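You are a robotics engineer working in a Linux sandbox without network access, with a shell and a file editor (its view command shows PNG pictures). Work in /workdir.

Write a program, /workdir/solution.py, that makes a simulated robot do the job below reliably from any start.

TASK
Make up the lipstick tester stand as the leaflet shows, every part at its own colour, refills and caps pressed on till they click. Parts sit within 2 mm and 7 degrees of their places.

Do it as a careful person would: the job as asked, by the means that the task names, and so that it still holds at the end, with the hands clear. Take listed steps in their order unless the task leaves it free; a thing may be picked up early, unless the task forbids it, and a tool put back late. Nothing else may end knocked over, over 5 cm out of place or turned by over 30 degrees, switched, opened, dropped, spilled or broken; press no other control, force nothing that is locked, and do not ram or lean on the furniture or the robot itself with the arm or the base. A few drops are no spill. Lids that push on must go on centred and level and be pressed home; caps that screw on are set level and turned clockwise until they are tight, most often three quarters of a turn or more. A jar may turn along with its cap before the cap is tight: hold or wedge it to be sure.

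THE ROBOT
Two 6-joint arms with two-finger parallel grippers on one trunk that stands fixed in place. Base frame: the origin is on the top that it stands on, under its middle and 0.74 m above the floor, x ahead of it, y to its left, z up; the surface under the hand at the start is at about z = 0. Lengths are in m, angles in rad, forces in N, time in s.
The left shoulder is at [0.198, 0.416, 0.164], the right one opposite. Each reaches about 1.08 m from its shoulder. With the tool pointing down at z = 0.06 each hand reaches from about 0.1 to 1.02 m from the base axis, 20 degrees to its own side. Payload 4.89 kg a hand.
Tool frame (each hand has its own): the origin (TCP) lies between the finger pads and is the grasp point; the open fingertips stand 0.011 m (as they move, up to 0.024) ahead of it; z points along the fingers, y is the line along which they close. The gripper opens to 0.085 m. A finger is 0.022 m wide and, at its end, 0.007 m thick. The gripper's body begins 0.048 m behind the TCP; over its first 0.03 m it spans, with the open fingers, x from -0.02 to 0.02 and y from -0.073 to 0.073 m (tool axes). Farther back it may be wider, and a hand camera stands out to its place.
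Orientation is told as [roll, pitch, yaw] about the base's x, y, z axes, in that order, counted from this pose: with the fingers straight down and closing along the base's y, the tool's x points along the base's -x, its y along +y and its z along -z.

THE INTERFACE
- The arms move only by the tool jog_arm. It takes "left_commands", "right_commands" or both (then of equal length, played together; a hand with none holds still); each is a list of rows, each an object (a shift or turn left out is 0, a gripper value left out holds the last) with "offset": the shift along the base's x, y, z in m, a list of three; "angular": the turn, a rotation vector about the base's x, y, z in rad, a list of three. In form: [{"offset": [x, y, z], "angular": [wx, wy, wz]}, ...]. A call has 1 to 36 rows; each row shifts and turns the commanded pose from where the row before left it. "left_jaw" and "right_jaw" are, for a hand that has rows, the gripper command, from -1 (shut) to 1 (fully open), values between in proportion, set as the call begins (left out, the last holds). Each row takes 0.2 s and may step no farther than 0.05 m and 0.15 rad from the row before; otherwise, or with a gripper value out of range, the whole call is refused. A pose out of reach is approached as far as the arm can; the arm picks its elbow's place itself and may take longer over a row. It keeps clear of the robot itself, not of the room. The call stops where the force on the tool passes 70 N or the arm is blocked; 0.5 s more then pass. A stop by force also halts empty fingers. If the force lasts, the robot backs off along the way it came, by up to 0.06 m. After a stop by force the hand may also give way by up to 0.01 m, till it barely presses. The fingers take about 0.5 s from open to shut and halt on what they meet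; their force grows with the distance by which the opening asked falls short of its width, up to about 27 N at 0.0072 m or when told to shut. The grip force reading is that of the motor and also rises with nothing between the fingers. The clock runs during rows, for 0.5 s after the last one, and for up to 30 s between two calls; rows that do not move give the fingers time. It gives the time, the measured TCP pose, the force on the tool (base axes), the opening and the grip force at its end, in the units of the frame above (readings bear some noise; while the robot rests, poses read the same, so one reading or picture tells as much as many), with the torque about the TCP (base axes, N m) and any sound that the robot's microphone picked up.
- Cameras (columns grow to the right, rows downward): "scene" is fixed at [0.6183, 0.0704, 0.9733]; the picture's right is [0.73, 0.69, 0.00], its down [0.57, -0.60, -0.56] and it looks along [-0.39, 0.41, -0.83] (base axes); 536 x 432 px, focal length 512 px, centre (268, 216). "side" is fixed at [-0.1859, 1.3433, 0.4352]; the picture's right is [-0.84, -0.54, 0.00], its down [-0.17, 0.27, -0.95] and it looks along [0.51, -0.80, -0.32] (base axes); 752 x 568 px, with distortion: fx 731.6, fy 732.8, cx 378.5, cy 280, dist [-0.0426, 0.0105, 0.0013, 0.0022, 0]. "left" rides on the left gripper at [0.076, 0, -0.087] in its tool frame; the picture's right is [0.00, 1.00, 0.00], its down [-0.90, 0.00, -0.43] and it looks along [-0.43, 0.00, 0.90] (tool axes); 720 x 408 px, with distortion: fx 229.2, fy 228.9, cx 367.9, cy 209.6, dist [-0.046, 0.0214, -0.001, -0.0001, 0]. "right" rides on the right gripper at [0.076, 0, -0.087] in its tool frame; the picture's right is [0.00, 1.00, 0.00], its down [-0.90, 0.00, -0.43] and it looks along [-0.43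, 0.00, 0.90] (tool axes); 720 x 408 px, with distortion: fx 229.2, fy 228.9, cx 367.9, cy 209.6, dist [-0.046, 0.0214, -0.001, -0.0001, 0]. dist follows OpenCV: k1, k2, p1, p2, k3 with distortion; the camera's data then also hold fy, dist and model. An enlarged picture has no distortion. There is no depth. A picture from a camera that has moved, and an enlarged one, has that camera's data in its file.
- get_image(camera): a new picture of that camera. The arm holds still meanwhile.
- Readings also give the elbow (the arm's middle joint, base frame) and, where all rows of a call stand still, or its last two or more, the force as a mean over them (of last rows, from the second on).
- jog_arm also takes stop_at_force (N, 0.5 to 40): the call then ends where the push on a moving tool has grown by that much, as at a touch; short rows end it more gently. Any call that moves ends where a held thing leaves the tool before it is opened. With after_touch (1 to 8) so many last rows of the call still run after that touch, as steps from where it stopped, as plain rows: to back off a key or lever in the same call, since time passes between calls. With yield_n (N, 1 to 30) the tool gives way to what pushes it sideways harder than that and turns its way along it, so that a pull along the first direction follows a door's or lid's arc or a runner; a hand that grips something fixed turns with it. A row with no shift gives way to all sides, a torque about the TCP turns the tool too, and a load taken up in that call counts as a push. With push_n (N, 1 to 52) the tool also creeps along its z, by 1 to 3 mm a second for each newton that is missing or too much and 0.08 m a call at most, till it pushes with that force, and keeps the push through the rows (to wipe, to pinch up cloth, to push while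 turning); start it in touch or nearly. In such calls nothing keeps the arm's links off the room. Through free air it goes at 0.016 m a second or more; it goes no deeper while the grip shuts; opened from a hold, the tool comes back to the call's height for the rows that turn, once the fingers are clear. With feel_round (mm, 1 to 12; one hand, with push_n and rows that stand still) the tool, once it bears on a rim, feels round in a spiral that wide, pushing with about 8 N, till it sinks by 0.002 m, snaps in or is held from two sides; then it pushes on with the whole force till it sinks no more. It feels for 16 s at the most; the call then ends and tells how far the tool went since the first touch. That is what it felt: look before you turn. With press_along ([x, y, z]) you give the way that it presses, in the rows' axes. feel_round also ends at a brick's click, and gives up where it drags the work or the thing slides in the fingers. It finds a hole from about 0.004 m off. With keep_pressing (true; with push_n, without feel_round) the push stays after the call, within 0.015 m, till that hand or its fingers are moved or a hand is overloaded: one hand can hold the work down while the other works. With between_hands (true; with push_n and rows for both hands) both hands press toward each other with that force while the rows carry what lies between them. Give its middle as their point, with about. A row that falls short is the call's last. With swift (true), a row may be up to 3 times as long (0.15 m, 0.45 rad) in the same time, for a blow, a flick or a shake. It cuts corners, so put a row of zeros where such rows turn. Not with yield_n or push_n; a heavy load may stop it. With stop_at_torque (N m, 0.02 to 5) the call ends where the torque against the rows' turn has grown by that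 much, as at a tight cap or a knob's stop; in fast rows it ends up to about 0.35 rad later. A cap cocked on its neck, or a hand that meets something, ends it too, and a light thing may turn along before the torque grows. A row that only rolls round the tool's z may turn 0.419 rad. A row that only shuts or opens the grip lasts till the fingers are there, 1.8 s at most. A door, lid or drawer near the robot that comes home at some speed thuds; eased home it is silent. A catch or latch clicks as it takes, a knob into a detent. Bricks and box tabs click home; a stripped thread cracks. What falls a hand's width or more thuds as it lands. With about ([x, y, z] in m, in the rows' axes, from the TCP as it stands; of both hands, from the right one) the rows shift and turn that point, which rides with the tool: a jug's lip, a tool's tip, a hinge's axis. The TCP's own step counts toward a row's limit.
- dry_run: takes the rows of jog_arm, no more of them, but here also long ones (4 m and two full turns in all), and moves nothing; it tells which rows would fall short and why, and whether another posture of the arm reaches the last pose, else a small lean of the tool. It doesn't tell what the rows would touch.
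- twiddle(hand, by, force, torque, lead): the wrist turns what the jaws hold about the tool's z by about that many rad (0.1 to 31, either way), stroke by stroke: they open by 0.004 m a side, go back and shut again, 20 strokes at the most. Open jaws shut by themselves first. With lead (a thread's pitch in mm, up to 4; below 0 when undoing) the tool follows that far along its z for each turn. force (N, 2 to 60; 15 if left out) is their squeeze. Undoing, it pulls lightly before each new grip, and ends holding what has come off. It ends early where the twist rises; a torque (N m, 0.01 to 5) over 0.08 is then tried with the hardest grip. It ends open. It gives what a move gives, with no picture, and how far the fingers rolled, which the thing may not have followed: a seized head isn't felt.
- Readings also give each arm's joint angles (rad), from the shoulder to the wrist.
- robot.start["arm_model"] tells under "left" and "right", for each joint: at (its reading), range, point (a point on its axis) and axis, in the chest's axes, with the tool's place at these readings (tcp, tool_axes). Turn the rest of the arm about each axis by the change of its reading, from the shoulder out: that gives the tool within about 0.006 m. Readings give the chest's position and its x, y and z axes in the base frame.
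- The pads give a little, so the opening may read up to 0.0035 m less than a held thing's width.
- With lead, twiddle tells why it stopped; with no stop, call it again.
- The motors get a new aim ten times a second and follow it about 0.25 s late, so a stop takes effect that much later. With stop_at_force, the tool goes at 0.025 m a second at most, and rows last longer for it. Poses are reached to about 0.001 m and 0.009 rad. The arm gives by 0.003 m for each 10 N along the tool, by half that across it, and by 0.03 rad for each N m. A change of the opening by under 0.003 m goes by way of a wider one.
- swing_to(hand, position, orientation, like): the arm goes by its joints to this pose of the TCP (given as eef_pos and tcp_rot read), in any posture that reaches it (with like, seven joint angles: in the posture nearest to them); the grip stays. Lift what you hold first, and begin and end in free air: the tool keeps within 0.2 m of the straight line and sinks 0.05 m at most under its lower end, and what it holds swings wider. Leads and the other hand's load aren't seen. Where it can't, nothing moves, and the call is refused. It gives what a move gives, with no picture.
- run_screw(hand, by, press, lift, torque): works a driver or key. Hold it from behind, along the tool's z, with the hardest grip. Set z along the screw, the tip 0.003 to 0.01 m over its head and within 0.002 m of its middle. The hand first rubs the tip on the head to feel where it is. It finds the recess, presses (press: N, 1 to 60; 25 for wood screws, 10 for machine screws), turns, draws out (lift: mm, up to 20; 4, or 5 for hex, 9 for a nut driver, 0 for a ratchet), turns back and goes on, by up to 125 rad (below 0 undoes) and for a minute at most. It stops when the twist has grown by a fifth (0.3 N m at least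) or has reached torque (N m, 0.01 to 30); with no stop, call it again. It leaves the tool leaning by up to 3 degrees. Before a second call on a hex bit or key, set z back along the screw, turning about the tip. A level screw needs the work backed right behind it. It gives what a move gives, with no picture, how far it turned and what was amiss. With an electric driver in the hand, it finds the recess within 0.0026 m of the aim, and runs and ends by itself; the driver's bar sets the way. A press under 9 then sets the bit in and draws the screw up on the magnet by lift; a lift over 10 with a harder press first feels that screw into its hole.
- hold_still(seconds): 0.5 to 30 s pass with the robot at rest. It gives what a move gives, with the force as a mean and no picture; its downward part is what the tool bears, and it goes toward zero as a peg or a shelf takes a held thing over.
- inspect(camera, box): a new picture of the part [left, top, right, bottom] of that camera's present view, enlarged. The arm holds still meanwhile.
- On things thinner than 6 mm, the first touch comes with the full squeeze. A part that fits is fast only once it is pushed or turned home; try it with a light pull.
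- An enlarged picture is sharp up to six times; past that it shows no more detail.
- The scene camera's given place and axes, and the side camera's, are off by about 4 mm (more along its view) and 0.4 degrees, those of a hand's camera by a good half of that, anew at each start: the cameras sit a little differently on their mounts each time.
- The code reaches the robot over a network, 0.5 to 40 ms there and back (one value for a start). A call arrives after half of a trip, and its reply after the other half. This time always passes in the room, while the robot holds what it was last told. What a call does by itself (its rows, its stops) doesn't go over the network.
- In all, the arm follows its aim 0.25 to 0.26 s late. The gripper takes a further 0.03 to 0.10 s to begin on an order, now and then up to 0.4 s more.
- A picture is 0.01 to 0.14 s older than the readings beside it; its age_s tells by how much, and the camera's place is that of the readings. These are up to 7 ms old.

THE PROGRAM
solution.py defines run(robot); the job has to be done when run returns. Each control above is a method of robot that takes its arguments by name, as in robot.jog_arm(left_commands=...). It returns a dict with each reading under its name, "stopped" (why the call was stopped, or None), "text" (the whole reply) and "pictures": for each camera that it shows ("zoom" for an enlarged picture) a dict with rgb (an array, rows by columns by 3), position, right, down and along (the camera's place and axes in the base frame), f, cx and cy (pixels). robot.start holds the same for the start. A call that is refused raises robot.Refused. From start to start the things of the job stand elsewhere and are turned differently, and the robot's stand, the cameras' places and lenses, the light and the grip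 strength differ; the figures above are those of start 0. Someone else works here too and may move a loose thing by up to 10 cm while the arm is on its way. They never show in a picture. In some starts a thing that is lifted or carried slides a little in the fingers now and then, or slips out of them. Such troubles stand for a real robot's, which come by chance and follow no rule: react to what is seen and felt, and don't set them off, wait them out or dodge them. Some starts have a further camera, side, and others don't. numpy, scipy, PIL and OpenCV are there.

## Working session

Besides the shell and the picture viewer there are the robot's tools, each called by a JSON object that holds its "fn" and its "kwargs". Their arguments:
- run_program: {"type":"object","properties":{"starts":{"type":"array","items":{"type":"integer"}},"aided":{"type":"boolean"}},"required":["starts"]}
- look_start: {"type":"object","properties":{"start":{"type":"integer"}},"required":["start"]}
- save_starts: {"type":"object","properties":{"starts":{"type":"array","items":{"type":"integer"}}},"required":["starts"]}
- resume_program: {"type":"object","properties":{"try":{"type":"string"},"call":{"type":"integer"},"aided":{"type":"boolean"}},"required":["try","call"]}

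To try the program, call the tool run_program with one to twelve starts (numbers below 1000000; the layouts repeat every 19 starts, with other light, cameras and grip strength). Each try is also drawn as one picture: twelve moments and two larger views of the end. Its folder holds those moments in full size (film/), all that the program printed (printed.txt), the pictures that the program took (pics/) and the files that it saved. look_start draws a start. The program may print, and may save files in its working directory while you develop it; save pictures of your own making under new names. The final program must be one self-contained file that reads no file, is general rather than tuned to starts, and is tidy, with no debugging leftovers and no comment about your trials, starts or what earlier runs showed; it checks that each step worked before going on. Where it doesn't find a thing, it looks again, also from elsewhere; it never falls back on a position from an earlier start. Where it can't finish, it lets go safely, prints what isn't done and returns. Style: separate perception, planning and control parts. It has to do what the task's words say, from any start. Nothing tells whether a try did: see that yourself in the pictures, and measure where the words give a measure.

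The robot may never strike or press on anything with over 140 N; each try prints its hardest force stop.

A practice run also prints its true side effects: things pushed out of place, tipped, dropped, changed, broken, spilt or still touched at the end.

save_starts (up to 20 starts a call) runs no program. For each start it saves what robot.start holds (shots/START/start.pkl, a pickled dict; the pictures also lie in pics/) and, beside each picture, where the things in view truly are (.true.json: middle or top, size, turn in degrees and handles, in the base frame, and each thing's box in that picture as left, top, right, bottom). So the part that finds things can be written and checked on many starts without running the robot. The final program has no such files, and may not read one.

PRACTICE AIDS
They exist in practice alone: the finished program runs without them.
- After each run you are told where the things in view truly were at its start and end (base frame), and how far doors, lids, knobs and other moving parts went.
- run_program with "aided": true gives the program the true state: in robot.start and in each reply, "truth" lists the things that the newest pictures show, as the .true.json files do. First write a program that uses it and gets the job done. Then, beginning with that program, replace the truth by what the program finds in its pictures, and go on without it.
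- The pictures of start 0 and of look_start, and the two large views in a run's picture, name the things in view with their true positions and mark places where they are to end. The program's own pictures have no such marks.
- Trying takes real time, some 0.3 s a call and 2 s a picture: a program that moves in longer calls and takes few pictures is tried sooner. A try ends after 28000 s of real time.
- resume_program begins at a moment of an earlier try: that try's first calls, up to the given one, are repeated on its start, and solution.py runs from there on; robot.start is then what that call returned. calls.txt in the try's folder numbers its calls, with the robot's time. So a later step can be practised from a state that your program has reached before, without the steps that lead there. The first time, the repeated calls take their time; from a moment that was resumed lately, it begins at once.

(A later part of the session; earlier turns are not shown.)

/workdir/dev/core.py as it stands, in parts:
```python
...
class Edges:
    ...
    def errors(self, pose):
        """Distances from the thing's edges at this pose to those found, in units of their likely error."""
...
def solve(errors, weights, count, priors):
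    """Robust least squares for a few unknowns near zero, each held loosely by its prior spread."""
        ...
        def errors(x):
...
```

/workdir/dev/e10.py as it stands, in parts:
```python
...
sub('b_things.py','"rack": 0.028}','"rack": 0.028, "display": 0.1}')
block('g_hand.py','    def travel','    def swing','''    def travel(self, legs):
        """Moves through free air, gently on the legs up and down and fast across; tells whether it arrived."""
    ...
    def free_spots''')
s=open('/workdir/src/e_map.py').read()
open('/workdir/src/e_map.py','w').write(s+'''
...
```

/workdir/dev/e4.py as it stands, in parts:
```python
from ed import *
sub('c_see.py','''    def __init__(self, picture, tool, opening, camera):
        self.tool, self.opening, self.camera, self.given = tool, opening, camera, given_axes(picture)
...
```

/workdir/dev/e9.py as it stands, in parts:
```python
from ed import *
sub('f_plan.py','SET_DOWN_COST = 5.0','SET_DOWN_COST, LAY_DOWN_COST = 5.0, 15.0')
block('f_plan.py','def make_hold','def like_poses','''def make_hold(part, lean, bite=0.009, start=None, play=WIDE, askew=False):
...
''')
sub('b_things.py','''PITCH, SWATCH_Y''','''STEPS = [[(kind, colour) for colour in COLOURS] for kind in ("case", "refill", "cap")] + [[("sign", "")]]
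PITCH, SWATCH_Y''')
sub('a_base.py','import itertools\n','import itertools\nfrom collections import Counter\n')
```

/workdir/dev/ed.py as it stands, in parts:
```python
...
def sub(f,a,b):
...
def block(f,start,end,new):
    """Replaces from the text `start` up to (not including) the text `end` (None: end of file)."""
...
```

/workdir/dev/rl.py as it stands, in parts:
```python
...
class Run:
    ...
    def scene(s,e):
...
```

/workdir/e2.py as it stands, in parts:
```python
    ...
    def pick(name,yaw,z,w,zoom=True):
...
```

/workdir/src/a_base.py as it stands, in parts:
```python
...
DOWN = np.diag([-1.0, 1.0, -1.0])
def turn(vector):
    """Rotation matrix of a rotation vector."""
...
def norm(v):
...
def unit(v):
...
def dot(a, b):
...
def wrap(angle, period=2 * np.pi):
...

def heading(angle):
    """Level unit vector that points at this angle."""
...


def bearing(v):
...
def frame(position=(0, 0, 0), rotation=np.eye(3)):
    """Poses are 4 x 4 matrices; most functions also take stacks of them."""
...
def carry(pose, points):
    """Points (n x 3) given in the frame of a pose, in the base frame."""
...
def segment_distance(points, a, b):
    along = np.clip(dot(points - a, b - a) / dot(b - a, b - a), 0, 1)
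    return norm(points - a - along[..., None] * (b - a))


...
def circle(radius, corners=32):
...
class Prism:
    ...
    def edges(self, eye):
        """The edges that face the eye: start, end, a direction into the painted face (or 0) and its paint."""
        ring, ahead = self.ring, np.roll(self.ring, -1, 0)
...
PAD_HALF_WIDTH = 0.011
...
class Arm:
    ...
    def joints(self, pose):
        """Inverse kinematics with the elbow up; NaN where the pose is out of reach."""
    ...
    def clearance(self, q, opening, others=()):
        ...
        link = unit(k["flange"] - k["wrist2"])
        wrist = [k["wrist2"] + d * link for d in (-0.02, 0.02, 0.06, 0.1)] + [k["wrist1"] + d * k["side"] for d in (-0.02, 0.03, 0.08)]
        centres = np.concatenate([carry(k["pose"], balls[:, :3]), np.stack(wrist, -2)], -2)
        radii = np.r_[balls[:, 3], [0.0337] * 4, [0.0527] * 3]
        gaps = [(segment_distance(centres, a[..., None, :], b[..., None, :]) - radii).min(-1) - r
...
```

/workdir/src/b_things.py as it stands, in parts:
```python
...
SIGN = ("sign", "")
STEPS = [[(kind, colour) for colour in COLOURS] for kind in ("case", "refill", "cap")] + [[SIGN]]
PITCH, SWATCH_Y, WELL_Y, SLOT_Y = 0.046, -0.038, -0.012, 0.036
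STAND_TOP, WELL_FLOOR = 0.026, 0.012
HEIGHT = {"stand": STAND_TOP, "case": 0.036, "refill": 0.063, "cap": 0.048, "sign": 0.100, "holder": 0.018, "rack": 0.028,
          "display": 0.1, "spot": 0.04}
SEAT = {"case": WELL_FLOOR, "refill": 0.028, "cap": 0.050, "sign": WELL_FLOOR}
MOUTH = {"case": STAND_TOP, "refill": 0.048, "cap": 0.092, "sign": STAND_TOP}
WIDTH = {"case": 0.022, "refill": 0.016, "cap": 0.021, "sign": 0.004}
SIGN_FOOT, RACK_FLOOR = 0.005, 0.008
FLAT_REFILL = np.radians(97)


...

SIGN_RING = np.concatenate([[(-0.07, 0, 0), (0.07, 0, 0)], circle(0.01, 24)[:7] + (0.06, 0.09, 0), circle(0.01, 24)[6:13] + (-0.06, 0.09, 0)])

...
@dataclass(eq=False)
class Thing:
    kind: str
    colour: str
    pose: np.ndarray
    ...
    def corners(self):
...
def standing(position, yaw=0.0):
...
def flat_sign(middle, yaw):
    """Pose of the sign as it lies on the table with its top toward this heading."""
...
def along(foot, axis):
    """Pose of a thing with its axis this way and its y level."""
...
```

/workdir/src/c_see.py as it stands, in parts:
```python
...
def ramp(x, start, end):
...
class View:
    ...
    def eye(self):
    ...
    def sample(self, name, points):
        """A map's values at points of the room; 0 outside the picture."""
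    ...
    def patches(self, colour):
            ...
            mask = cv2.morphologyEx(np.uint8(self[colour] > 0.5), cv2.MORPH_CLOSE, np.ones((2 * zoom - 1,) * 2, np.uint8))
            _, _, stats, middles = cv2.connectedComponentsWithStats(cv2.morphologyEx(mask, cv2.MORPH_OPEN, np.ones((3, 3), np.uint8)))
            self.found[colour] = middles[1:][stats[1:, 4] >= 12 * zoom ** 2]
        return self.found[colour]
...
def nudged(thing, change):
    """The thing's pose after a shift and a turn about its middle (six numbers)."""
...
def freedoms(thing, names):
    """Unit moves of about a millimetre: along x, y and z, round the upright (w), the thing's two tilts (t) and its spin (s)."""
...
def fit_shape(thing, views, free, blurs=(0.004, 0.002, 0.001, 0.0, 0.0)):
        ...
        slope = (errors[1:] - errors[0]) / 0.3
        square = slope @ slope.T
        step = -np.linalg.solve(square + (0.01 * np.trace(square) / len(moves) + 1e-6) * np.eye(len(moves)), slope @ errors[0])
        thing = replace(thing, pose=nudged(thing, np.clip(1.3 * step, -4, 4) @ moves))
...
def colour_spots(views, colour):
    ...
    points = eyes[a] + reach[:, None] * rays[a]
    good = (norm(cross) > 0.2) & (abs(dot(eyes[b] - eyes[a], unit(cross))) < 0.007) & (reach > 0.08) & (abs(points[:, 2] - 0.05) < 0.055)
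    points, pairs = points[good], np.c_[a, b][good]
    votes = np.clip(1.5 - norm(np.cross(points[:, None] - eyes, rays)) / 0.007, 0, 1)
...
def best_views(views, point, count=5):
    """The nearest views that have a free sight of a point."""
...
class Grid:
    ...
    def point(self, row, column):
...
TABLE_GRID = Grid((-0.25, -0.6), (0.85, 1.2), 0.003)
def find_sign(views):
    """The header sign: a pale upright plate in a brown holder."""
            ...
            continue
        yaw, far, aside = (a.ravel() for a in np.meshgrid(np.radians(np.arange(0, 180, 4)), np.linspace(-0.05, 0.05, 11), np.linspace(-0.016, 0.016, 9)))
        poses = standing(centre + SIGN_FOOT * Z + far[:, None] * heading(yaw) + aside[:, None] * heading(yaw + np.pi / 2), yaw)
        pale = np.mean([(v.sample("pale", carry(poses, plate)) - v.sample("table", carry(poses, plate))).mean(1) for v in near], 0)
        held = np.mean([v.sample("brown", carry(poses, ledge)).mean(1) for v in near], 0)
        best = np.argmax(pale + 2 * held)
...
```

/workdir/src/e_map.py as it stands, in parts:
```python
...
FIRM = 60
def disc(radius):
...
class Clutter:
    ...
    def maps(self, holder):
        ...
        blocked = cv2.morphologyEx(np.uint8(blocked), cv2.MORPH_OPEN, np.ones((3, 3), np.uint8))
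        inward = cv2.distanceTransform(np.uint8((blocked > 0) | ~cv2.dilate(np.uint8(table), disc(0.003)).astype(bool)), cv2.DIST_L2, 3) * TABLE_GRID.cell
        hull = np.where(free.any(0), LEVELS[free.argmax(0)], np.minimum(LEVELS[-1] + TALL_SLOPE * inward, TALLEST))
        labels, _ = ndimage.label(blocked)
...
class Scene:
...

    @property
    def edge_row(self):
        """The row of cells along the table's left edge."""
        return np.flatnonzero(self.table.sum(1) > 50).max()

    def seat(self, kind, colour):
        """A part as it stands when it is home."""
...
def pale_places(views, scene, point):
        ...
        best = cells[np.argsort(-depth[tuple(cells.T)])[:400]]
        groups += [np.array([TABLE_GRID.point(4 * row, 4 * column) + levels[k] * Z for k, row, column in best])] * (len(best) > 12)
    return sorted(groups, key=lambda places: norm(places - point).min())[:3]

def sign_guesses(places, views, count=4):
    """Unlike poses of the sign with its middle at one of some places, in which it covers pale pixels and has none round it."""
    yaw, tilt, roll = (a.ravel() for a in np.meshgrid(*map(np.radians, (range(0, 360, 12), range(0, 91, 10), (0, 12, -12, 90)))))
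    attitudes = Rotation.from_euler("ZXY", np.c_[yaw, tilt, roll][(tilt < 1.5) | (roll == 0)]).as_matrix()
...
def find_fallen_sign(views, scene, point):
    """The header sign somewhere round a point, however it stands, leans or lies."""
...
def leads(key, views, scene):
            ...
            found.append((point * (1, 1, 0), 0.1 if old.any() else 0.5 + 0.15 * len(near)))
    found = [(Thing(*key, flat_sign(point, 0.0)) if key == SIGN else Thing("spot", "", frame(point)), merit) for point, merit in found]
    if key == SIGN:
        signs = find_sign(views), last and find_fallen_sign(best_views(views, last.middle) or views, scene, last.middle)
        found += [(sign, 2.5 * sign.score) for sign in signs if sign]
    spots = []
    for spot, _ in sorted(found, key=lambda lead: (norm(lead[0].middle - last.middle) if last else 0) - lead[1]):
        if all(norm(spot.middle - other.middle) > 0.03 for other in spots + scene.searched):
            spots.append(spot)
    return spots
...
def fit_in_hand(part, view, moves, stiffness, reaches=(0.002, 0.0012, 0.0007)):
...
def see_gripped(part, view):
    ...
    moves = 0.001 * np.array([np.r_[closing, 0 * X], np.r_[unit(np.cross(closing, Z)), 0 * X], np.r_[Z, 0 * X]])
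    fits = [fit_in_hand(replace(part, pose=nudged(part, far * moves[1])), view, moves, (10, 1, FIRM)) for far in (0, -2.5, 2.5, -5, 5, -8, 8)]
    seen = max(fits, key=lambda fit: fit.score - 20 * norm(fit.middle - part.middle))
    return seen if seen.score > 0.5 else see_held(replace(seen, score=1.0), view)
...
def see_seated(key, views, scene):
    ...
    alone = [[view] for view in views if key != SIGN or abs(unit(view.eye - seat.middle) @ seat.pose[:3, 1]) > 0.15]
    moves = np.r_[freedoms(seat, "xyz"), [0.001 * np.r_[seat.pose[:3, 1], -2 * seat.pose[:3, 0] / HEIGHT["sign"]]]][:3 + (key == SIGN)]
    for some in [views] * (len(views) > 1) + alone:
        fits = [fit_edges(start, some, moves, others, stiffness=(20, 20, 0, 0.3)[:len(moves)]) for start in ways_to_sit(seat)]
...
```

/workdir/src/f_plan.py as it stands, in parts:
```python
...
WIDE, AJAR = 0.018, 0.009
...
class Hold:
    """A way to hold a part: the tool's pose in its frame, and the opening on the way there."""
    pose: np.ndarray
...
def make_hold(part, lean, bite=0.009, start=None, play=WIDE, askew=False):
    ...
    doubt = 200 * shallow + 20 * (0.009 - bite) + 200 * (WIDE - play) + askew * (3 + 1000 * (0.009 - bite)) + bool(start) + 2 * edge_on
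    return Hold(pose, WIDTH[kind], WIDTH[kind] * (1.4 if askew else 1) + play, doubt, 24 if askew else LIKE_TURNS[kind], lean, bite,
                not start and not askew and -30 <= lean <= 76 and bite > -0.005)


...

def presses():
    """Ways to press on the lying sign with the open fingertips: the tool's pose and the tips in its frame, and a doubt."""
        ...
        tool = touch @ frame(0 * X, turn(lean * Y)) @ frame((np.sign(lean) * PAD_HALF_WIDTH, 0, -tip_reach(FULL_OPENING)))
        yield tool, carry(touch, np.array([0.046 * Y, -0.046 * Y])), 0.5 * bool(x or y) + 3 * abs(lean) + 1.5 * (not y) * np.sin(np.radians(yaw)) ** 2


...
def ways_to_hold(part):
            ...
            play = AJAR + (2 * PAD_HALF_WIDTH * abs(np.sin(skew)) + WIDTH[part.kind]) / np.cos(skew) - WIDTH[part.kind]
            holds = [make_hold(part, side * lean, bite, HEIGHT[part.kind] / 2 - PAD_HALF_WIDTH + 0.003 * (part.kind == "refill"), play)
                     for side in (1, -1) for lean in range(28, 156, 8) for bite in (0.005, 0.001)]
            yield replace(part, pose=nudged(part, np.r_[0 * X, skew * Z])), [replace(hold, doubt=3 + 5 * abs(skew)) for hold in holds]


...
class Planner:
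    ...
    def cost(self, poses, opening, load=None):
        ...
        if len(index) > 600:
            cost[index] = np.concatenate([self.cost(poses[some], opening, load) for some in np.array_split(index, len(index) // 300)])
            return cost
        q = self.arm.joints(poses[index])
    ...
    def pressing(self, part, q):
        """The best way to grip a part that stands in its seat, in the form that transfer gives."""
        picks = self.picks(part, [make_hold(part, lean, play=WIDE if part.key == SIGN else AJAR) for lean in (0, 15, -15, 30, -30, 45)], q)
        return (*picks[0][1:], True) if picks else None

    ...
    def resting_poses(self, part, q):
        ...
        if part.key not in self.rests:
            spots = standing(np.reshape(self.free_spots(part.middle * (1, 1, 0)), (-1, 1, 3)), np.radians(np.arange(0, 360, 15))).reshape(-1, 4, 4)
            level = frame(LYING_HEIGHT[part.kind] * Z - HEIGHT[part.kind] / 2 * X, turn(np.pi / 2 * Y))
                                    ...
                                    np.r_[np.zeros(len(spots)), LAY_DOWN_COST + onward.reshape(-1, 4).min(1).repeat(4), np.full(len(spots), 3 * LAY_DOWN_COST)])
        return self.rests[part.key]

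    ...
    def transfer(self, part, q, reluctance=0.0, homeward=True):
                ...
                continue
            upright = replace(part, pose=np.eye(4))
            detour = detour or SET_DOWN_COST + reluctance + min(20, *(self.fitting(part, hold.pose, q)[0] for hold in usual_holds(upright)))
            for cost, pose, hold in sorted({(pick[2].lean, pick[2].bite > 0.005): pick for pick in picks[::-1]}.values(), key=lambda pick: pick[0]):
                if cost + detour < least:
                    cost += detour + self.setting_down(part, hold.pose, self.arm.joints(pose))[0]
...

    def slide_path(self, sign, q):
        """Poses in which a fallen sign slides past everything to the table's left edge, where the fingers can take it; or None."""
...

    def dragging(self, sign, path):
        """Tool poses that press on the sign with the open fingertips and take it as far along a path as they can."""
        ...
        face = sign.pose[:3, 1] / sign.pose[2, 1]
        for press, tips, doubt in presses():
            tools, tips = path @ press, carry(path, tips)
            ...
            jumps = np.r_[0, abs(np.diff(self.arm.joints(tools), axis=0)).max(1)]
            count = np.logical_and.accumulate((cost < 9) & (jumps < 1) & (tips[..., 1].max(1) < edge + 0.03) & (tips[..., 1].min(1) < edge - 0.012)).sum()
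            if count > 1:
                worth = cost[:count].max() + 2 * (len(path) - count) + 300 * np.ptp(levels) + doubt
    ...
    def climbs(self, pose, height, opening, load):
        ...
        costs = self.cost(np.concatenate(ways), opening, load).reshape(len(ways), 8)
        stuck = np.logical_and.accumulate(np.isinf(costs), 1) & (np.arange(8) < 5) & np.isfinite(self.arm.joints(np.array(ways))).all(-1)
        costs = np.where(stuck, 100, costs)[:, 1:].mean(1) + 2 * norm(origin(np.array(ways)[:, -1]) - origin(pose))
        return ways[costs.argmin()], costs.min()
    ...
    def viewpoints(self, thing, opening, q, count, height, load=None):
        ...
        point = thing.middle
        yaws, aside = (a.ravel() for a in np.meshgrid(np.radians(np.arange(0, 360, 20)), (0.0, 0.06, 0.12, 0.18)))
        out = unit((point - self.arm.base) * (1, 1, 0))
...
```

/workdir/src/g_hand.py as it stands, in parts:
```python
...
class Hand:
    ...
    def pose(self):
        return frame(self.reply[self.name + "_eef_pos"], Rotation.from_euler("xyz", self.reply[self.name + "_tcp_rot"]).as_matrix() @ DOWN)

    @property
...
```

```bash
cd /workdir && rm -rf src_bak && cp -r src src_bak && python3 - <<'E'
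import sys; sys.path.insert(0,'dev')
from ed import *
# a_base
sub('a_base.py','''    along = np.clip(dot(points - a, b - a) / dot(b - a, b - a), 0, 1)
    return norm(points - a - along[..., None] * (b - a))''','''    share = np.clip(dot(points - a, b - a) / dot(b - a, b - a), 0, 1)
    return norm(points - a - share[..., None] * (b - a))''')
sub('a_base.py','"""The edges that face the eye: start, end, a direction into the painted face (or 0) and its paint."""','"""The edges that face the eye, each as its start, its end and a direction into the painted face (or 0)."""')
sub('a_base.py','''        wrist = [k["wrist2"] + d * link for d in (-0.02, 0.02, 0.06, 0.1)] + [k["wrist1"] + d * k["side"] for d in (-0.02, 0.03, 0.08)]
''','''        wrist = [k["wrist2"] + d * link for d in (-0.02, 0.02, 0.06, 0.1)]
        wrist += [k["wrist1"] + d * k["side"] for d in (-0.02, 0.03, 0.08)]
''')
# b_things
sub('b_things.py','''SIGN_RING = np.concatenate([[(-0.07, 0, 0), (0.07, 0, 0)], circle(0.01, 24)[:7] + (0.06, 0.09, 0), circle(0.01, 24)[6:13] + (-0.06, 0.09, 0)])''',
'''# The sign's outline: a square foot and two round upper corners.
SIGN_RING = np.concatenate([[(-0.07, 0, 0), (0.07, 0, 0)],
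                            circle(0.01, 24)[:7] + (0.06, 0.09, 0), circle(0.01, 24)[6:13] + (-0.06, 0.09, 0)])''')
sub('b_things.py','''PITCH, SWATCH_Y, WELL_Y, SLOT_Y = 0.046, -0.038, -0.012, 0.036
STAND_TOP, WELL_FLOOR = 0.026, 0.012
HEIGHT = {"stand": STAND_TOP, "case": 0.036, "refill": 0.063, "cap": 0.048, "sign": 0.100, "holder": 0.018, "rack": 0.028,
          "display": 0.1, "spot": 0.04}
SEAT = {"case": WELL_FLOOR, "refill": 0.028, "cap": 0.050, "sign": WELL_FLOOR}
MOUTH = {"case": STAND_TOP, "refill": 0.048, "cap": 0.092, "sign": STAND_TOP}
WIDTH = {"case": 0.022, "refill": 0.016, "cap": 0.021, "sign": 0.004}
SIGN_FOOT, RACK_FLOOR = 0.005, 0.008
FLAT_REFILL = np.radians(97)
''','''
# In the stand's frame: the wells' spacing, and the rows of the swatches, the wells and the sign's slot.
PITCH, SWATCH_Y, WELL_Y, SLOT_Y = 0.046, -0.038, -0.012, 0.036
STAND_TOP, WELL_FLOOR = 0.026, 0.012

# "display" is the stand with all that is in it, and "spot" a place to be looked at.
HEIGHT = {"stand": STAND_TOP, "case": 0.036, "refill": 0.063, "cap": 0.048, "sign": 0.100,
          "holder": 0.018, "rack": 0.028, "display": 0.1, "spot": 0.04}
WIDTH = {"case": 0.022, "refill": 0.016, "cap": 0.021, "sign": 0.004}

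# The height of a part's foot when it is home, and as it enters its seat.
SEAT = {"case": WELL_FLOOR, "refill": 0.028, "cap": 0.050, "sign": WELL_FLOOR}
MOUTH = {"case": STAND_TOP, "refill": 0.048, "cap": 0.092, "sign": STAND_TOP}

# How loose parts rest: the sign in its holder, a refill in its rack, and the tilt of a refill that lies on its collar.
SIGN_FOOT, RACK_FLOOR = 0.005, 0.008
FLAT_REFILL = np.radians(97)
''')
sub('b_things.py','''class Thing:
    kind: str''','''class Thing:
    """A thing at a pose, with a score from 0 to 1 for how well the pictures bear it out."""
    kind: str''')
sub('b_things.py','''    @property
    def name(self):
        return f"{self.colour} {self.kind}".strip()

''','')
# c_see
sub('c_see.py','''        square = slope @ slope.T
        step = -np.linalg.solve(square + (0.01 * np.trace(square) / len(moves) + 1e-6) * np.eye(len(moves)), slope @ errors[0])''',
'''        normal = slope @ slope.T
        damping = (0.01 * np.trace(normal) / len(moves) + 1e-6) * np.eye(len(moves))
        step = -np.linalg.solve(normal + damping, slope @ errors[0])''')
sub('c_see.py','''            _, _, stats, middles = cv2.connectedComponentsWithStats(cv2.morphologyEx(mask, cv2.MORPH_OPEN, np.ones((3, 3), np.uint8)))
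''','''            mask = cv2.morphologyEx(mask, cv2.MORPH_OPEN, np.ones((3, 3), np.uint8))
            _, _, stats, middles = cv2.connectedComponentsWithStats(mask)
''')
sub('c_see.py','''    good = (norm(cross) > 0.2) & (abs(dot(eyes[b] - eyes[a], unit(cross))) < 0.007) & (reach > 0.08) & (abs(points[:, 2] - 0.05) < 0.055)
''','''    apart = abs(dot(eyes[b] - eyes[a], unit(cross)))
    good = (norm(cross) > 0.2) & (apart < 0.007) & (reach > 0.08) & (abs(points[:, 2] - 0.05) < 0.055)
''')
sub('c_see.py','''        yaw, far, aside = (a.ravel() for a in np.meshgrid(np.radians(np.arange(0, 180, 4)), np.linspace(-0.05, 0.05, 11), np.linspace(-0.016, 0.016, 9)))
        poses = standing(centre + SIGN_FOOT * Z + far[:, None] * heading(yaw) + aside[:, None] * heading(yaw + np.pi / 2), yaw)
        pale = np.mean([(v.sample("pale", carry(poses, plate)) - v.sample("table", carry(poses, plate))).mean(1) for v in near], 0)
''','''        yaw, far, aside = combinations(np.radians(np.arange(0, 180, 4)), np.linspace(-0.05, 0.05, 11),
                                       np.linspace(-0.016, 0.016, 9))
        feet = centre + SIGN_FOOT * Z + far[:, None] * heading(yaw) + aside[:, None] * heading(yaw + np.pi / 2)
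        poses = standing(feet, yaw)
        plates = carry(poses, plate)
        pale = np.mean([(v.sample("pale", plates) - v.sample("table", plates)).mean(1) for v in near], 0)
''')
sub('a_base.py','''def heading(angle):''','''def combinations(*values):
    """Flat arrays that together run through all combinations of some values."""
    return [a.ravel() for a in np.meshgrid(*values)]


def heading(angle):''')
sub('e_map.py','''    yaw, tilt, roll = (a.ravel() for a in np.meshgrid(*map(np.radians, (range(0, 360, 12), range(0, 91, 10), (0, 12, -12, 90)))))''',
'''    yaw, tilt, roll = np.radians(combinations(range(0, 360, 12), range(0, 91, 10), (0, 12, -12, 90)))''')
sub('f_plan.py','''        yaws, aside = (a.ravel() for a in np.meshgrid(np.radians(np.arange(0, 360, 20)), (0.0, 0.06, 0.12, 0.18)))''',
'''        yaws, aside = combinations(np.radians(np.arange(0, 360, 20)), (0.0, 0.06, 0.12, 0.18))''')
# e_map
sub('e_map.py','''        inward = cv2.distanceTransform(np.uint8((blocked > 0) | ~cv2.dilate(np.uint8(table), disc(0.003)).astype(bool)), cv2.DIST_L2, 3) * TABLE_GRID.cell
''','''        off_table = ~cv2.dilate(np.uint8(table), disc(0.003)).astype(bool)
        inward = cv2.distanceTransform(np.uint8((blocked > 0) | off_table), cv2.DIST_L2, 3) * TABLE_GRID.cell
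''')
sub('e_map.py','''        groups += [np.array([TABLE_GRID.point(4 * row, 4 * column) + levels[k] * Z for k, row, column in best])] * (len(best) > 12)
''','''        if len(best) > 12:
            groups.append(np.array([TABLE_GRID.point(4 * row, 4 * column) + levels[k] * Z for k, row, column in best]))
''')
sub('e_map.py','''    found = [(Thing(*key, flat_sign(point, 0.0)) if key == SIGN else Thing("spot", "", frame(point)), merit) for point, merit in found]
    if key == SIGN:
        signs = find_sign(views), last and find_fallen_sign(best_views(views, last.middle) or views, scene, last.middle)
        found += [(sign, 2.5 * sign.score) for sign in signs if sign]
''','''    if key == SIGN:
        signs = find_sign(views), last and find_fallen_sign(best_views(views, last.middle) or views, scene, last.middle)
        found = [(Thing(*key, flat_sign(point, 0.0)), merit) for point, merit in found]
        found += [(sign, 2.5 * sign.score) for sign in signs if sign]
    else:
        found = [(Thing("spot", "", frame(point)), merit) for point, merit in found]
''')
sub('e_map.py','''    fits = [fit_in_hand(replace(part, pose=nudged(part, far * moves[1])), view, moves, (10, 1, FIRM)) for far in (0, -2.5, 2.5, -5, 5, -8, 8)]
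''','''    starts = [replace(part, pose=nudged(part, far * moves[1])) for far in (0, -2.5, 2.5, -5, 5, -8, 8)]
    fits = [fit_in_hand(start, view, moves, (10, 1, FIRM)) for start in starts]
''')
sub('e_map.py','''    moves = np.r_[freedoms(seat, "xyz"), [0.001 * np.r_[seat.pose[:3, 1], -2 * seat.pose[:3, 0] / HEIGHT["sign"]]]][:3 + (key == SIGN)]
''','''    moves = freedoms(seat, "xyz")
    if key == SIGN:
        lean = 0.001 * np.r_[seat.pose[:3, 1], -2 * seat.pose[:3, 0] / HEIGHT["sign"]]
        moves = np.r_[moves, [lean]]
''')
# f_plan
sub('f_plan.py','def presses():','def sign_touches():')
sub('f_plan.py','for press, tips, doubt in presses():','for press, tips, doubt in sign_touches():')
sub('f_plan.py','''        yield tool, carry(touch, np.array([0.046 * Y, -0.046 * Y])), 0.5 * bool(x or y) + 3 * abs(lean) + 1.5 * (not y) * np.sin(np.radians(yaw)) ** 2
''','''        doubt = 0.5 * bool(x or y) + 3 * abs(lean) + 1.5 * (not y) * np.sin(np.radians(yaw)) ** 2
        yield tool, carry(touch, np.array([0.046 * Y, -0.046 * Y])), doubt
''')
sub('f_plan.py','''    return Hold(pose, WIDTH[kind], WIDTH[kind] * (1.4 if askew else 1) + play, doubt, 24 if askew else LIKE_TURNS[kind], lean, bite,
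                not start and not askew and -30 <= lean <= 76 and bite > -0.005)
''','''    opening = WIDTH[kind] * (1.4 if askew else 1) + play
    fits = not start and not askew and -30 <= lean <= 76 and bite > -0.005
    return Hold(pose, WIDTH[kind], opening, doubt, 24 if askew else LIKE_TURNS[kind], lean, bite, fits)
''')
sub('f_plan.py','''    """A way to hold a part: the tool's pose in its frame, and the opening on the way there."""''',
'''    """A way to hold a part.

    It has the tool's pose in the part's frame, the opening in the grip and on the way there, a cost for its risk,
    the number of like poses round the part's axis, and whether the part can be pressed home in it.
    """''')
sub('f_plan.py','''            holds = [make_hold(part, side * lean, bite, HEIGHT[part.kind] / 2 - PAD_HALF_WIDTH + 0.003 * (part.kind == "refill"), play)
                     for side in (1, -1) for lean in range(28, 156, 8) for bite in (0.005, 0.001)]
            yield replace(part, pose=nudged(part, np.r_[0 * X, skew * Z])), [replace(hold, doubt=3 + 5 * abs(skew)) for hold in holds]
''','''            start = HEIGHT[part.kind] / 2 - PAD_HALF_WIDTH + 0.003 * (part.kind == "refill")
            holds = [replace(make_hold(part, side * lean, bite, start, play), doubt=3 + 5 * abs(skew))
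                     for side in (1, -1) for lean in range(28, 156, 8) for bite in (0.005, 0.001)]
            yield replace(part, pose=nudged(part, np.r_[0 * X, skew * Z])), holds
''')
sub('f_plan.py','''            cost[index] = np.concatenate([self.cost(poses[some], opening, load) for some in np.array_split(index, len(index) // 300)])
''','''            for some in np.array_split(index, len(index) // 300):
                cost[some] = self.cost(poses[some], opening, load)
''')
sub('f_plan.py','''        picks = self.picks(part, [make_hold(part, lean, play=WIDE if part.key == SIGN else AJAR) for lean in (0, 15, -15, 30, -30, 45)], q)
''','''        play = WIDE if part.key == SIGN else AJAR
        picks = self.picks(part, [make_hold(part, lean, play=play) for lean in (0, 15, -15, 30, -30, 45)], q)
''')
block('f_plan.py','''            spots = standing(np.reshape(self.free_spots''','''        return self.rests[part.key]''','''            places = np.reshape(self.free_spots(part.middle * (1, 1, 0)), (-1, 1, 3))
            spots = standing(places, np.radians(np.arange(0, 360, 15))).reshape(-1, 4, 4)
            level = frame(LYING_HEIGHT[part.kind] * Z - HEIGHT[part.kind] / 2 * X, turn(np.pi / 2 * Y))
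            lying = (spots[:, None] @ level @ standing(np.zeros(3), np.arange(4) * np.pi / 2)).reshape(-1, 4, 4)
            upturned = spots @ frame(HEIGHT[part.kind] * Z, DOWN)
            hold = make_hold(part, 56, 0.0025)
            tools = lying @ hold.pose
            onward = self.worst([(backed(tools, far), hold.opening) for far in (0, HOVER)]) + self.effort(tools, q)
            costs = np.r_[np.zeros(len(spots)), LAY_DOWN_COST + onward.reshape(-1, 4).min(1).repeat(4),
                          np.full(len(spots), 3 * LAY_DOWN_COST)]
            self.rests[part.key] = np.concatenate([spots, lying, upturned]), costs
''')
sub('f_plan.py','''            upright = replace(part, pose=np.eye(4))
            detour = detour or SET_DOWN_COST + reluctance + min(20, *(self.fitting(part, hold.pose, q)[0] for hold in usual_holds(upright)))
            for cost, pose, hold in sorted({(pick[2].lean, pick[2].bite > 0.005): pick for pick in picks[::-1]}.values(), key=lambda pick: pick[0]):
''','''            if detour is None:
                upright = usual_holds(replace(part, pose=np.eye(4)))
                detour = SET_DOWN_COST + reluctance + min(20, *(self.fitting(part, hold.pose, q)[0] for hold in upright))
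            unlike = {(pick[2].lean, pick[2].bite > 0.005): pick for pick in picks[::-1]}
            for cost, pose, hold in sorted(unlike.values(), key=lambda pick: pick[0]):
''')
block('f_plan.py','''    def slide_path(self, sign, q):''','''    def dragging(self''','''    def slide_tolls(self, yaws, rows, columns, places):
        """What it costs the lying sign to pass each of some places on the table, at each heading."""
        reach, inward = norm((places - self.arm.base)[..., :2]), places[..., 0] - self.bounds[0, 0]
        toll = 1 + 4 * ramp(reach, 0.26, 0.19)
        toll += 50 * (ramp(reach, 0.19, 0.17) + ramp(reach, 0.66, 0.72) + ramp(inward, 0.12, 0.06))
        toll += 2 * (cv2.dilate(self.heights, disc(0.11)) > 0.09)[rows, columns]
        offsets = np.stack(np.meshgrid(*[np.arange(-32, 33) * TABLE_GRID.cell] * 2, [0]), -1)[:, :, 0]
        covers = [(abs(offsets @ heading(yaw)) < 0.05) & (abs(offsets @ heading(yaw + np.pi / 2)) < 0.07) for yaw in yaws]
        taken = np.float32(self.grown[2] > 0)
        return toll + 3 * np.sqrt([abs(cv2.filter2D(taken, -1, np.float32(cover))[rows, columns]) for cover in covers])

    def slide_path(self, sign, q):
        """Poses in which a fallen sign slides to the table's left edge, where the fingers can take it; or None."""
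        yaws, top = np.radians(np.arange(0, 360, 15)), bearing(sign.pose[:3, 2])
        rows, columns = np.mgrid[self.scene.edge_row - 6:0:-4, :TABLE_GRID.shape[1]:4]
        places = np.stack([columns, rows, 0 * rows], -1) * TABLE_GRID.cell + np.r_[TABLE_GRID.low, 0]
        toll = self.slide_tolls(yaws, rows, columns, places)
        total = np.full(toll.shape, np.inf)
        total[np.argmin(abs(wrap(yaws - top)))].flat[np.argmin(norm(places - sign.middle))] = 0
        for _ in range(120):
            slid = ndimage.minimum_filter(total, (1, 3, 3))
            total = np.minimum(total, np.minimum(slid, ndimage.minimum_filter1d(slid, 3, 0, mode="wrap") + 0.9) + toll)
        handy = (abs(places[0, :, 0] - self.arm.base[0] - 0.36) < 0.14) & (np.arange(rows.shape[1]) % 2 == 0)
        ends = np.argwhere(np.isfinite(total[:, 0]) & handy)
        overhanging = flat_sign(places[0, ends[:, 1]], yaws[ends[:, 0]])
        cost = 0.03 * total[:, 0][tuple(ends.T)] + self.overhang_cost(sign, overhanging, q)
        if not np.isfinite(cost).any():
            return None
        nodes, steps = [np.insert(ends[cost.argmin()], 1, 0)], np.array(list(itertools.product((-1, 0, 1), repeat=3)))
        while total[tuple(nodes[-1])] > 0:
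            near = nodes[-1] + steps
            near = np.c_[near[:, 0] % len(yaws), np.clip(near[:, 1:], 0, np.array(rows.shape) - 1)]
            nodes.append(near[np.argmin(total[tuple(near.T)] + 0.9 * abs(steps[:, 0]) + 0.02 * norm(steps))])
        return np.array([flat_sign(sign.middle, top)] + [flat_sign(places[r, c], yaws[k]) for k, r, c in nodes[-2::-1]])

''')
sub('f_plan.py','''            count = np.logical_and.accumulate((cost < 9) & (jumps < 1) & (tips[..., 1].max(1) < edge + 0.03) & (tips[..., 1].min(1) < edge - 0.012)).sum()
''','''            borne = (tips[..., 1].max(1) < edge + 0.03) & (tips[..., 1].min(1) < edge - 0.012)
            count = np.logical_and.accumulate((cost < 9) & (jumps < 1) & borne).sum()
''')
sub('f_plan.py','''        stuck = np.logical_and.accumulate(np.isinf(costs), 1) & (np.arange(8) < 5) & np.isfinite(self.arm.joints(np.array(ways))).all(-1)
''','''        reached = np.isfinite(self.arm.joints(np.array(ways))).all(-1)
        stuck = np.logical_and.accumulate(np.isinf(costs), 1) & (np.arange(8) < 5) & reached
''')
sub('g_hand.py','''        return frame(self.reply[self.name + "_eef_pos"], Rotation.from_euler("xyz", self.reply[self.name + "_tcp_rot"]).as_matrix() @ DOWN)
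''','''        rotation = Rotation.from_euler("xyz", self.reply[self.name + "_tcp_rot"]).as_matrix() @ DOWN
        return frame(self.reply[self.name + "_eef_pos"], rotation)
''')
E
cat >> dev/rec.py <<'E'
Thing.name = property(lambda self: f"{self.colour} {self.kind}".strip())
E
grep -n "\.name\b" dev/*.py | grep -v "^dev/core" | cut -c1-110 | head -20; sh build.sh; python3 dev/lint.py 120; awk 'length>120 {print FILENAME":"FNR":"length": "$0}' src/*.py | cut -c5-
```

```text
dev/chaos.py:15:            _log('DROP', self.held.name, n, len(rows), _f(self.carried.middle, 1, 3)); self.ch
dev/f2.py:6:parts={p.name:p for p in find_parts(V,s2)}; parts['sign']=find_sign(V)
dev/f3.py:8:parts={p.name:p for p in find_parts(V,s2)}
dev/g11.py:13:    if norm(r.middle-c0)<0.04 and r.score>0.1: print('  ',r.name,'%.2f'%r.score,np.round(1e3*(r.
dev/g12.py:8:        T=e[5].get(tname(p)); print('  ',p.name,'%.2f'%p.score,'t%.0f'%np.degrees(p.tilt),np.roun
dev/h1.py:17:    if g is None: print('NONE',S['run'],S['views'][0][0],p.name); continue
dev/h1.py:19:    if norm(g.middle-T['centre'])>.0018: print('grip',S['run'],S['views'][0][0],p.name,'lean %.0f
dev/h1.py:29:            if n=='same' and (e[0]>1.2 or e[2]>2.5): print(n,S['run'],raw[0],p.name,'lean %.0f'%l
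dev/lint.py:9:    if isinstance(n,(ast.FunctionDef,ast.ClassDef)): top.add(n.name)
dev/lint.py:11:    if isinstance(n,(ast.Import,ast.ImportFrom)): top|={a.asname or a.name for a in n.names}
dev/lint.py:15:        if isinstance(m,ast.FunctionDef) and not uses[m.name] and not m.name.startswith('__'): 
dev/lint.py:16:        if isinstance(m,ast.AnnAssign) and not uses[m.target.id]: print('unused field',cl.name,
dev/lint.py:22:        if st-ld-{'_','self'}: print('unused local',n.name,st-ld-{'_','self'})
dev/lint.py:23:        if st&(top|set(dir(builtins)))-{'_'}: print('shadow',n.name,st&(top|set(dir(builtins)))
dev/p1.py:10:        if norm(e)<8 and abs(np.degrees(p.tilt)-t['tilt'])<15: got[p.name]=(p.score,norm(e),p,t)
dev/p1.py:11:        else: false.append('%s %.2f %s t%.0f'%(p.name,p.score,p.middle.round(2),np.degrees(p.tilt
dev/pk.py:11:    R,sc,arm,P,q=setup(name,n,key); p=sc.loose[key]; print(p.name,p.middle,p.pose[:3,2],p.corners
dev/pl1.py:15:            if b is None: o.append(f'{p.name}:NONE r={norm((p.middle-arm.base)[:2]):.3f}'); brea
dev/pl1.py:23:            if c>5 or r1 is None or r2 is None or rep or kind=='sign': o.append('%s c%.1f/%.1f l
dev/pl2.py:16:    print(s,p.name,' | '.join(o))
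unused top ['run']
91 long lines; max 146
a_base.py:226:129:             q[..., 1], q[..., 1] + q[..., 2], q[..., 1] + q[..., 2] - q[..., 3], q[..., 4] - np.pi / 2, -self.sense * q[..., 5]))
a_base.py:257:133:         housing, bulge, upper = (segment_distance(points, a[..., None, :], b[..., None, :]) - r for a, b, r in self.capsules(q)[2:5])
b_things.py:50:141:     "refill": [Prism(circle(0.0076), 0.0015, 0.020, "gold", "gold"), *SHAPES["refill"][1:3], Prism(circle(0.0061), 0.0425, 0.059, "colour")],
c_see.py:46:128:         self.lens = np.array([[picture["f"], 0, picture["cx"]], [0, picture.get("fy", picture["f"]), picture["cy"]], [0, 0, 1]])
c_see.py:124:129:             "pink": band(hue, -2, 26, 3) * band(strength - 0.1 * ramp(hue, 6, 10) * ramp(strength, 0.2, 0.3), 0.09, 0.27, 0.025),
c_see.py:148:122:             mask = cv2.morphologyEx(np.uint8(self[colour] > 0.5), cv2.MORPH_CLOSE, np.ones((2 * zoom - 1,) * 2, np.uint8))
c_see.py:172:130:         self.seen = {s.side: cut(thing.colour if s.side == "colour" else s.side) for s in SHAPES[thing.kind] if s.side != "clear"}
c_see.py:194:124:         terms = [self.weight * (cover[paint] - seen) * (0.6 if paint == "gold" else 1) for paint, seen in self.seen.items()]
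c_see.py:198:125:         """About 1 where the picture shows just this thing (or its painted end) at this pose, 0 or less where it does not."""
c_see.py:202:134:         filled = {paint: (c * seen[paint]).sum() / ((c * np.maximum(self.open, seen[paint])).sum() + 3) for paint, c in cover.items()}
c_see.py:220:128:     """Unit moves of about a millimetre: along x, y and z, round the upright (w), the thing's two tilts (t) and its spin (s)."""
c_see.py:284:129:         swatches = np.mean([view.sample(colours[k] if colours else "any", carry(poses, inner[k])).mean(-1) for k in range(4)], 0)
d_fine.py:15:126:                 count = int(np.clip(norm(end - start) / 0.0015, 12 if thing.kind == "sign" and start[1] != end[1] else 1, 24))
d_fine.py:44:125:                                 borderMode=cv2.BORDER_REPLICATE) for side in (-1.5, 0, 1.5)] if len(line) else [line[..., 0]]
d_fine.py:60:127:         self.weights = self.trust * ramp(here, 0.008, 0.03) * np.minimum(liking[rows, best] + 0.1, 1) * (merit[rows, best] > 0)
d_fine.py:64:123:         return dot(self.view.project(carry(pose, self.points)) - self.targets, self.normals) / (0.3 + 0.00012 * self.scale)
d_fine.py:74:121:         x = -np.linalg.solve((slope * w) @ slope.T + np.diag(np.broadcast_to(priors, count) ** -2.0), (slope * w) @ base)
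d_fine.py:92:122:         score = (weights * (abs(errors(step)[:len(weights)]) < 2)).sum() / (sum(edges.trust.sum() for edges in found) + 3)
d_fine.py:117:124:     white = np.float32(sum(TABLE_GRID.warp(v, v["pale"] * v["open"], HEIGHT["rack"]) for v in views) / np.maximum(sight, 2))
d_fine.py:125:133:             rough = fit_shape(Thing("rack", "", standing(centre, yaw)), near, "xyw", (0.008, 0.008, 0.005, 0.004, 0.002, 0.002, 0.0))
d_fine.py:138:121:         found += [HEIGHT[support.kind]] * int(beyond < 0) + [RACK_FLOOR] * int(support.kind == "rack" and beyond < 0.015)
d_fine.py:139:130:         found += [WELL_FLOOR] * int(support.kind == "stand" and any(norm(inside - (slot_x(k), WELL_Y)) < 0.012 for k in range(4)))
d_fine.py:159:130:     points = carry(case.pose, np.r_[circle(0.003, 8), circle(0.006, 12), circle(0.0088, 12), square(0.0085, 0.0085)] + 0.0355 * Z)
d_fine.py:179:127:     share = np.mean([v.sample(paint, point - ways[:, None] * np.linspace(0.014, reach, 6)[:, None]).mean(1) for v in views], 0)
d_fine.py:191:133:         found += [Thing("case", colour, along(foot + 0.011 * Z - 0.018 * way, way)) for way in heading(np.radians([0, 45, 90, 135]))]
d_fine.py:257:124:     fits = sorted((fit_shape(part, views, free, (0.003, 0.002, 0.001)) for part in fits[:12]), key=lambda part: -part.score)
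d_fine.py:262:124:             yield replace(part, score=(rough.score + part.score) / 2 * ramp(colour_share(part, views), 0.1, 0.6) - handicap)
d_fine.py:270:125:             if max(COLOURS, key=lambda name: sum(v.sample(name, point + circle(0.002, 6)).sum() for v in nearest)) == colour:
d_fine.py:304:132:         rejected = sum(other.key == part.key and norm(np.subtract(other.ends, part.ends)).max() < 0.015 for other in scene.rejected)
d_fine.py:307:138:     parts = [part for part in candidates(views, scene.fixtures(), scene.supports()) if part.score > 0.25 and part.key not in scene.seated]
d_fine.py:310:126:         place = next((k for k, other in enumerate(places) if segment_distance(part.middle, *other.ends) < 0.016), len(places))
e_map.py:65:122:             hull = np.maximum(hull, np.minimum(TALL_SLOPE * aslant, TALLEST) * (aslant > 4 * abs(rows) * TABLE_GRID.cell))
e_map.py:118:126:         return part.score > 0.5 and (not known or norm(part.middle - known.middle) > 0.012 or part.score > known.score + 0.05)
e_map.py:166:123:     """Groups of places round a point that are pale from all sides and belong to nothing known, the nearest group first."""
e_map.py:168:125:     searched = footprint(point + circle(0.24)) & (cv2.dilate(np.uint8(scene.table), disc(0.03)) > 0) & (scene.clutter < 0.03)
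e_map.py:183:127:     """Unlike poses of the sign with its middle at one of some places, in which it covers pale pixels and has none round it."""
e_map.py:187:145:     rim = np.array([(x, 0, z) for x in (-0.082, -0.05, 0.05, 0.082) for z in (-0.062, -0.03, 0.03, 0.062) if (abs(x) > 0.07) != (abs(z) > 0.05)])
e_map.py:193:143:         merits.append(sum((v.sample("pale", inner) - v.sample("table", inner)).mean(1) - 0.7 * v.sample("pale", outer).mean(1) for v in views))
e_map.py:196:123:         if len(found) < count and all(norm(sign.corners[:, None] - other.corners).min(0).max() > 0.025 for other in found):
e_map.py:202:121:     """The sign with its round corners at the end where the views show them, and flat on the table if it is nearly so."""
e_map.py:205:122:         return np.mean(np.concatenate([v.sample("pale", tips)[v.unhidden(tips, others, 0.001)] for v in views] + [[0.5]]))
e_map.py:221:127:             if shown > 1 and sign.corners[:, 2].min() > -0.004 and scene.table[footprint(sign.middle + circle(0.04, 8))].any():
e_map.py:227:121:     """A cap near a point that stands on its top, and so shows a grey body and but a thin ring of its colour; or None."""
e_map.py:233:130:     ring = {name: sum(view.sample(name, carry(cap.pose, circle(0.0104) + 0.043 * Z)).sum() for view in views) for name in COLOURS}
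e_map.py:244:125:     _, _, stats, middles = cv2.connectedComponentsWithStats(cv2.morphologyEx(np.uint8(covered), cv2.MORPH_OPEN, disc(0.003)))
e_map.py:245:143:     found = [(TABLE_GRID.point(*middle[::-1]), min(area / (600 if key == SIGN else 40), 1)) for middle, area in zip(middles[1:], stats[1:, 4])]
e_map.py:278:124:     """A loose part as one close view shows it; None if it is no longer there. Earlier views help to tell its ends apart."""
e_map.py:281:123:     seen = max((fit_edges(start, [view], free, hiding(scene, part)) for start in (part, rough)), key=lambda fit: fit.score)
e_map.py:313:143:     moves = 0.001 * np.array([np.r_[closing, 0 * X], np.r_[axis, 0 * X], np.r_[np.cross(closing, axis), 0 * X], np.r_[pivot, closing] / lever])
e_map.py:331:127:     """The sign, seen edge-on over the black stand, moved along its length till its end lies where the picture darkens most."""
e_map.py:336:125:     fall = -ndimage.gaussian_filter1d(np.log(view.sample("light", lines).mean(0) + 0.02), 3, order=1) * (abs(slides) < 0.006)
e_map.py:347:146:     coloured = np.concatenate([view.sample(colour, points)[view.unhidden(points, others, 0.002)] for colour, points in zip(scene.colours, marks)])
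e_map.py:354:123:     """Poses of a part in its seat: home or higher, and for the sign also leaning, or rocked with one end up on the rim."""
e_map.py:358:128:         poses += [seat.pose @ frame((side * far, 0, 0.0072), turn(-side * 0.103 * Y)) for far in (0.003, 0.0055, 0.008, 0.0105)]
e_map.py:372:126:         fits = [fit_edges(start, some, moves, others, stiffness=(20, 20, 0, 0.3)[:len(moves)]) for start in ways_to_sit(seat)]
f_plan.py:50:135:     doubt = 200 * shallow + 20 * (0.009 - bite) + 200 * (WIDE - play) + askew * (3 + 1000 * (0.009 - bite)) + bool(start) + 2 * edge_on
f_plan.py:64:136:     return [replace(hold, pose=shifted(hold.pose, aside * X + higher * Z), doubt=hold.doubt + 20 * abs(aside) + 200 * higher, fits=True)
f_plan.py:78:121:         return [make_hold(part, side * lean, bite, start, play) for side in (1, -1) for lean in (120, 132, 144, 162, 180)
f_plan.py:85:122:     """Holds by the two ends, for a part that lies along something; a refill's bullet is touched only as a last resort."""
f_plan.py:87:121:     return [Hold(frame(length / 2 * Z + (bite - tip_reach(length)) * X + aside * Y, np.array([side * Y, side * Z, X]).T),
f_plan.py:93:123:     """Ways to press on the lying sign with the open fingertips: the tool's pose and the tips in its frame, and a doubt."""
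f_plan.py:94:122:     places = [(0, 0, yaw) for yaw in range(0, 360, 30)] + [(side * 0.036, 0, yaw) for side in (1, -1) for yaw in (0, 180)]
f_plan.py:98:122:         tool = touch @ frame(0 * X, turn(lean * Y)) @ frame((np.sign(lean) * PAD_HALF_WIDTH, 0, -tip_reach(FULL_OPENING)))
f_plan.py:142:121:     """A part as the closing fingers leave it: midway between them and square to their pads, or a case by two corners."""
f_plan.py:188:134:         points = np.concatenate([thing.skin(0.015) for thing in scene.things(part_key) if thing.kind != "stand"] + [np.zeros((0, 3))])
f_plan.py:190:121:         self.bounds = TABLE_GRID.low + TABLE_GRID.cell * np.percentile(np.argwhere(scene.table)[:, ::-1], (0.1, 99.9), 0)
f_plan.py:221:136:         cost[index] = (2 * ramp(gap, 0.025, 0.007) + 8 * ramp(gap, 0.007, 0.003) + self.shoulder_cost(q, self.tall) + self.elbow_cost(q)
f_plan.py:222:130:                        + np.where(self.room(wrist, slice(-1, None)), 0, np.inf) + BODY_COST[self.room(carry(poses[index], body))])
f_plan.py:255:125:                               + [(backed(poses, HOVER * share), opening) for share in (0.3, 0.6, 1)]) + self.effort(poses, q)
f_plan.py:259:121:                       in zip(group, cost.reshape(-1, turns), poses.reshape(-1, turns, 4, 4)) if np.isfinite(costs.min())]
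f_plan.py:265:126:         return self.worst([(shifted(poses, lift * share * Z), opening) for share in (0, 0.3, 0.6, 1)]) + self.effort(poses, q)
f_plan.py:271:123:         marks = carry(np.linalg.inv(shifted(goals @ hold, 0.03 * Z)), swatch_middles(self.scene.stand.pose)).reshape(-1, 3)
f_plan.py:289:129:         cost = norm(points - near) + 12 * np.maximum(0.08 - room[tuple(cells.T)], 0) + 5 * np.maximum(abs(reach - 0.36) - 0.1, 0)
f_plan.py:319:124:         """The best way to take a part: its cost, then the tool's pose, the hold and whether it can go home in that hold."""
f_plan.py:322:124:             picks = self.picks(turned, holds, q) if least > SET_DOWN_COST + 3 + LAY_DOWN_COST * (turned is not part) else []
f_plan.py:332:121:                 detour = SET_DOWN_COST + reluctance + min(20, *(self.fitting(part, hold.pose, q)[0] for hold in upright))
f_plan.py:342:121:         """The loose neighbour that is most in the way of taking a part, if it could be taken without such neighbours."""
f_plan.py:345:121:         cleared = replace(self.scene, loose={key: other for key, other in self.scene.loose.items() if other not in near})
f_plan.py:357:121:             taking = self.worst([(backed(tools, far), hold.opening) for far in (0, -0.005, HOVER)]).reshape(-1, 2).min(1)
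f_plan.py:369:122:         covers = [(abs(offsets @ heading(yaw)) < 0.05) & (abs(offsets @ heading(yaw + np.pi / 2)) < 0.07) for yaw in yaws]
g_hand.py:66:123:                 for shift, spin in zip(np.diff(places, axis=0), rotvec(rotations[1:] @ np.swapaxes(rotations[:-1], 1, 2)))]
h_job.py:85:124:                 self.scene.stand = see_stand(self.hand.view(stand.corners), self.scene, self.held and self.carried) or stand
h_job.py:115:123:             views = sum(map(self.ring_views, (*SURVEY_RINGS, FAR_RING)), []) if everywhere else self.views_of(last, 4, 0.2)
h_job.py:194:123:         """Gives up an attempt over a doubtful picture; after two of them, a part that searches keep finding is trusted."""
h_job.py:205:130:         """Brings the open fingers before a loose part; gives the part, the tool's pose for the grip, and the plan's last word."""
h_job.py:211:126:                 part = replace(part, pose=shifted(nearest_like(seat, part.pose), (origin(part.pose) - origin(seat.pose)) * Z))
h_job.py:227:121:             seen = see_loose(part, views[-1], self.scene, views[:-1]) or self.doubt(part, "the part is not where it was")
h_job.py:244:132:             if not hand.shift_to(backed(pose, 0.008), SLOW, stop_at_force=4) or not hand.shift_to(pose, 2 * CREEP, stop_at_force=4):
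h_job.py:253:124:                 part = see_gripped(part, hand.view(part.corners)) or self.doubt(part, "the part is not seen in the fingers")
h_job.py:322:125:                 hand.shift_to(shifted(goal, (MOUTH[kind] + 0.003 - SEAT[kind]) * Z) @ np.linalg.inv(self.in_hand), 2 * CREEP)
h_job.py:461:124:     undone = [" ".join(key[::-1]).strip() for step in STEPS for key in step if not job.scene or key not in job.scene.seated]
```

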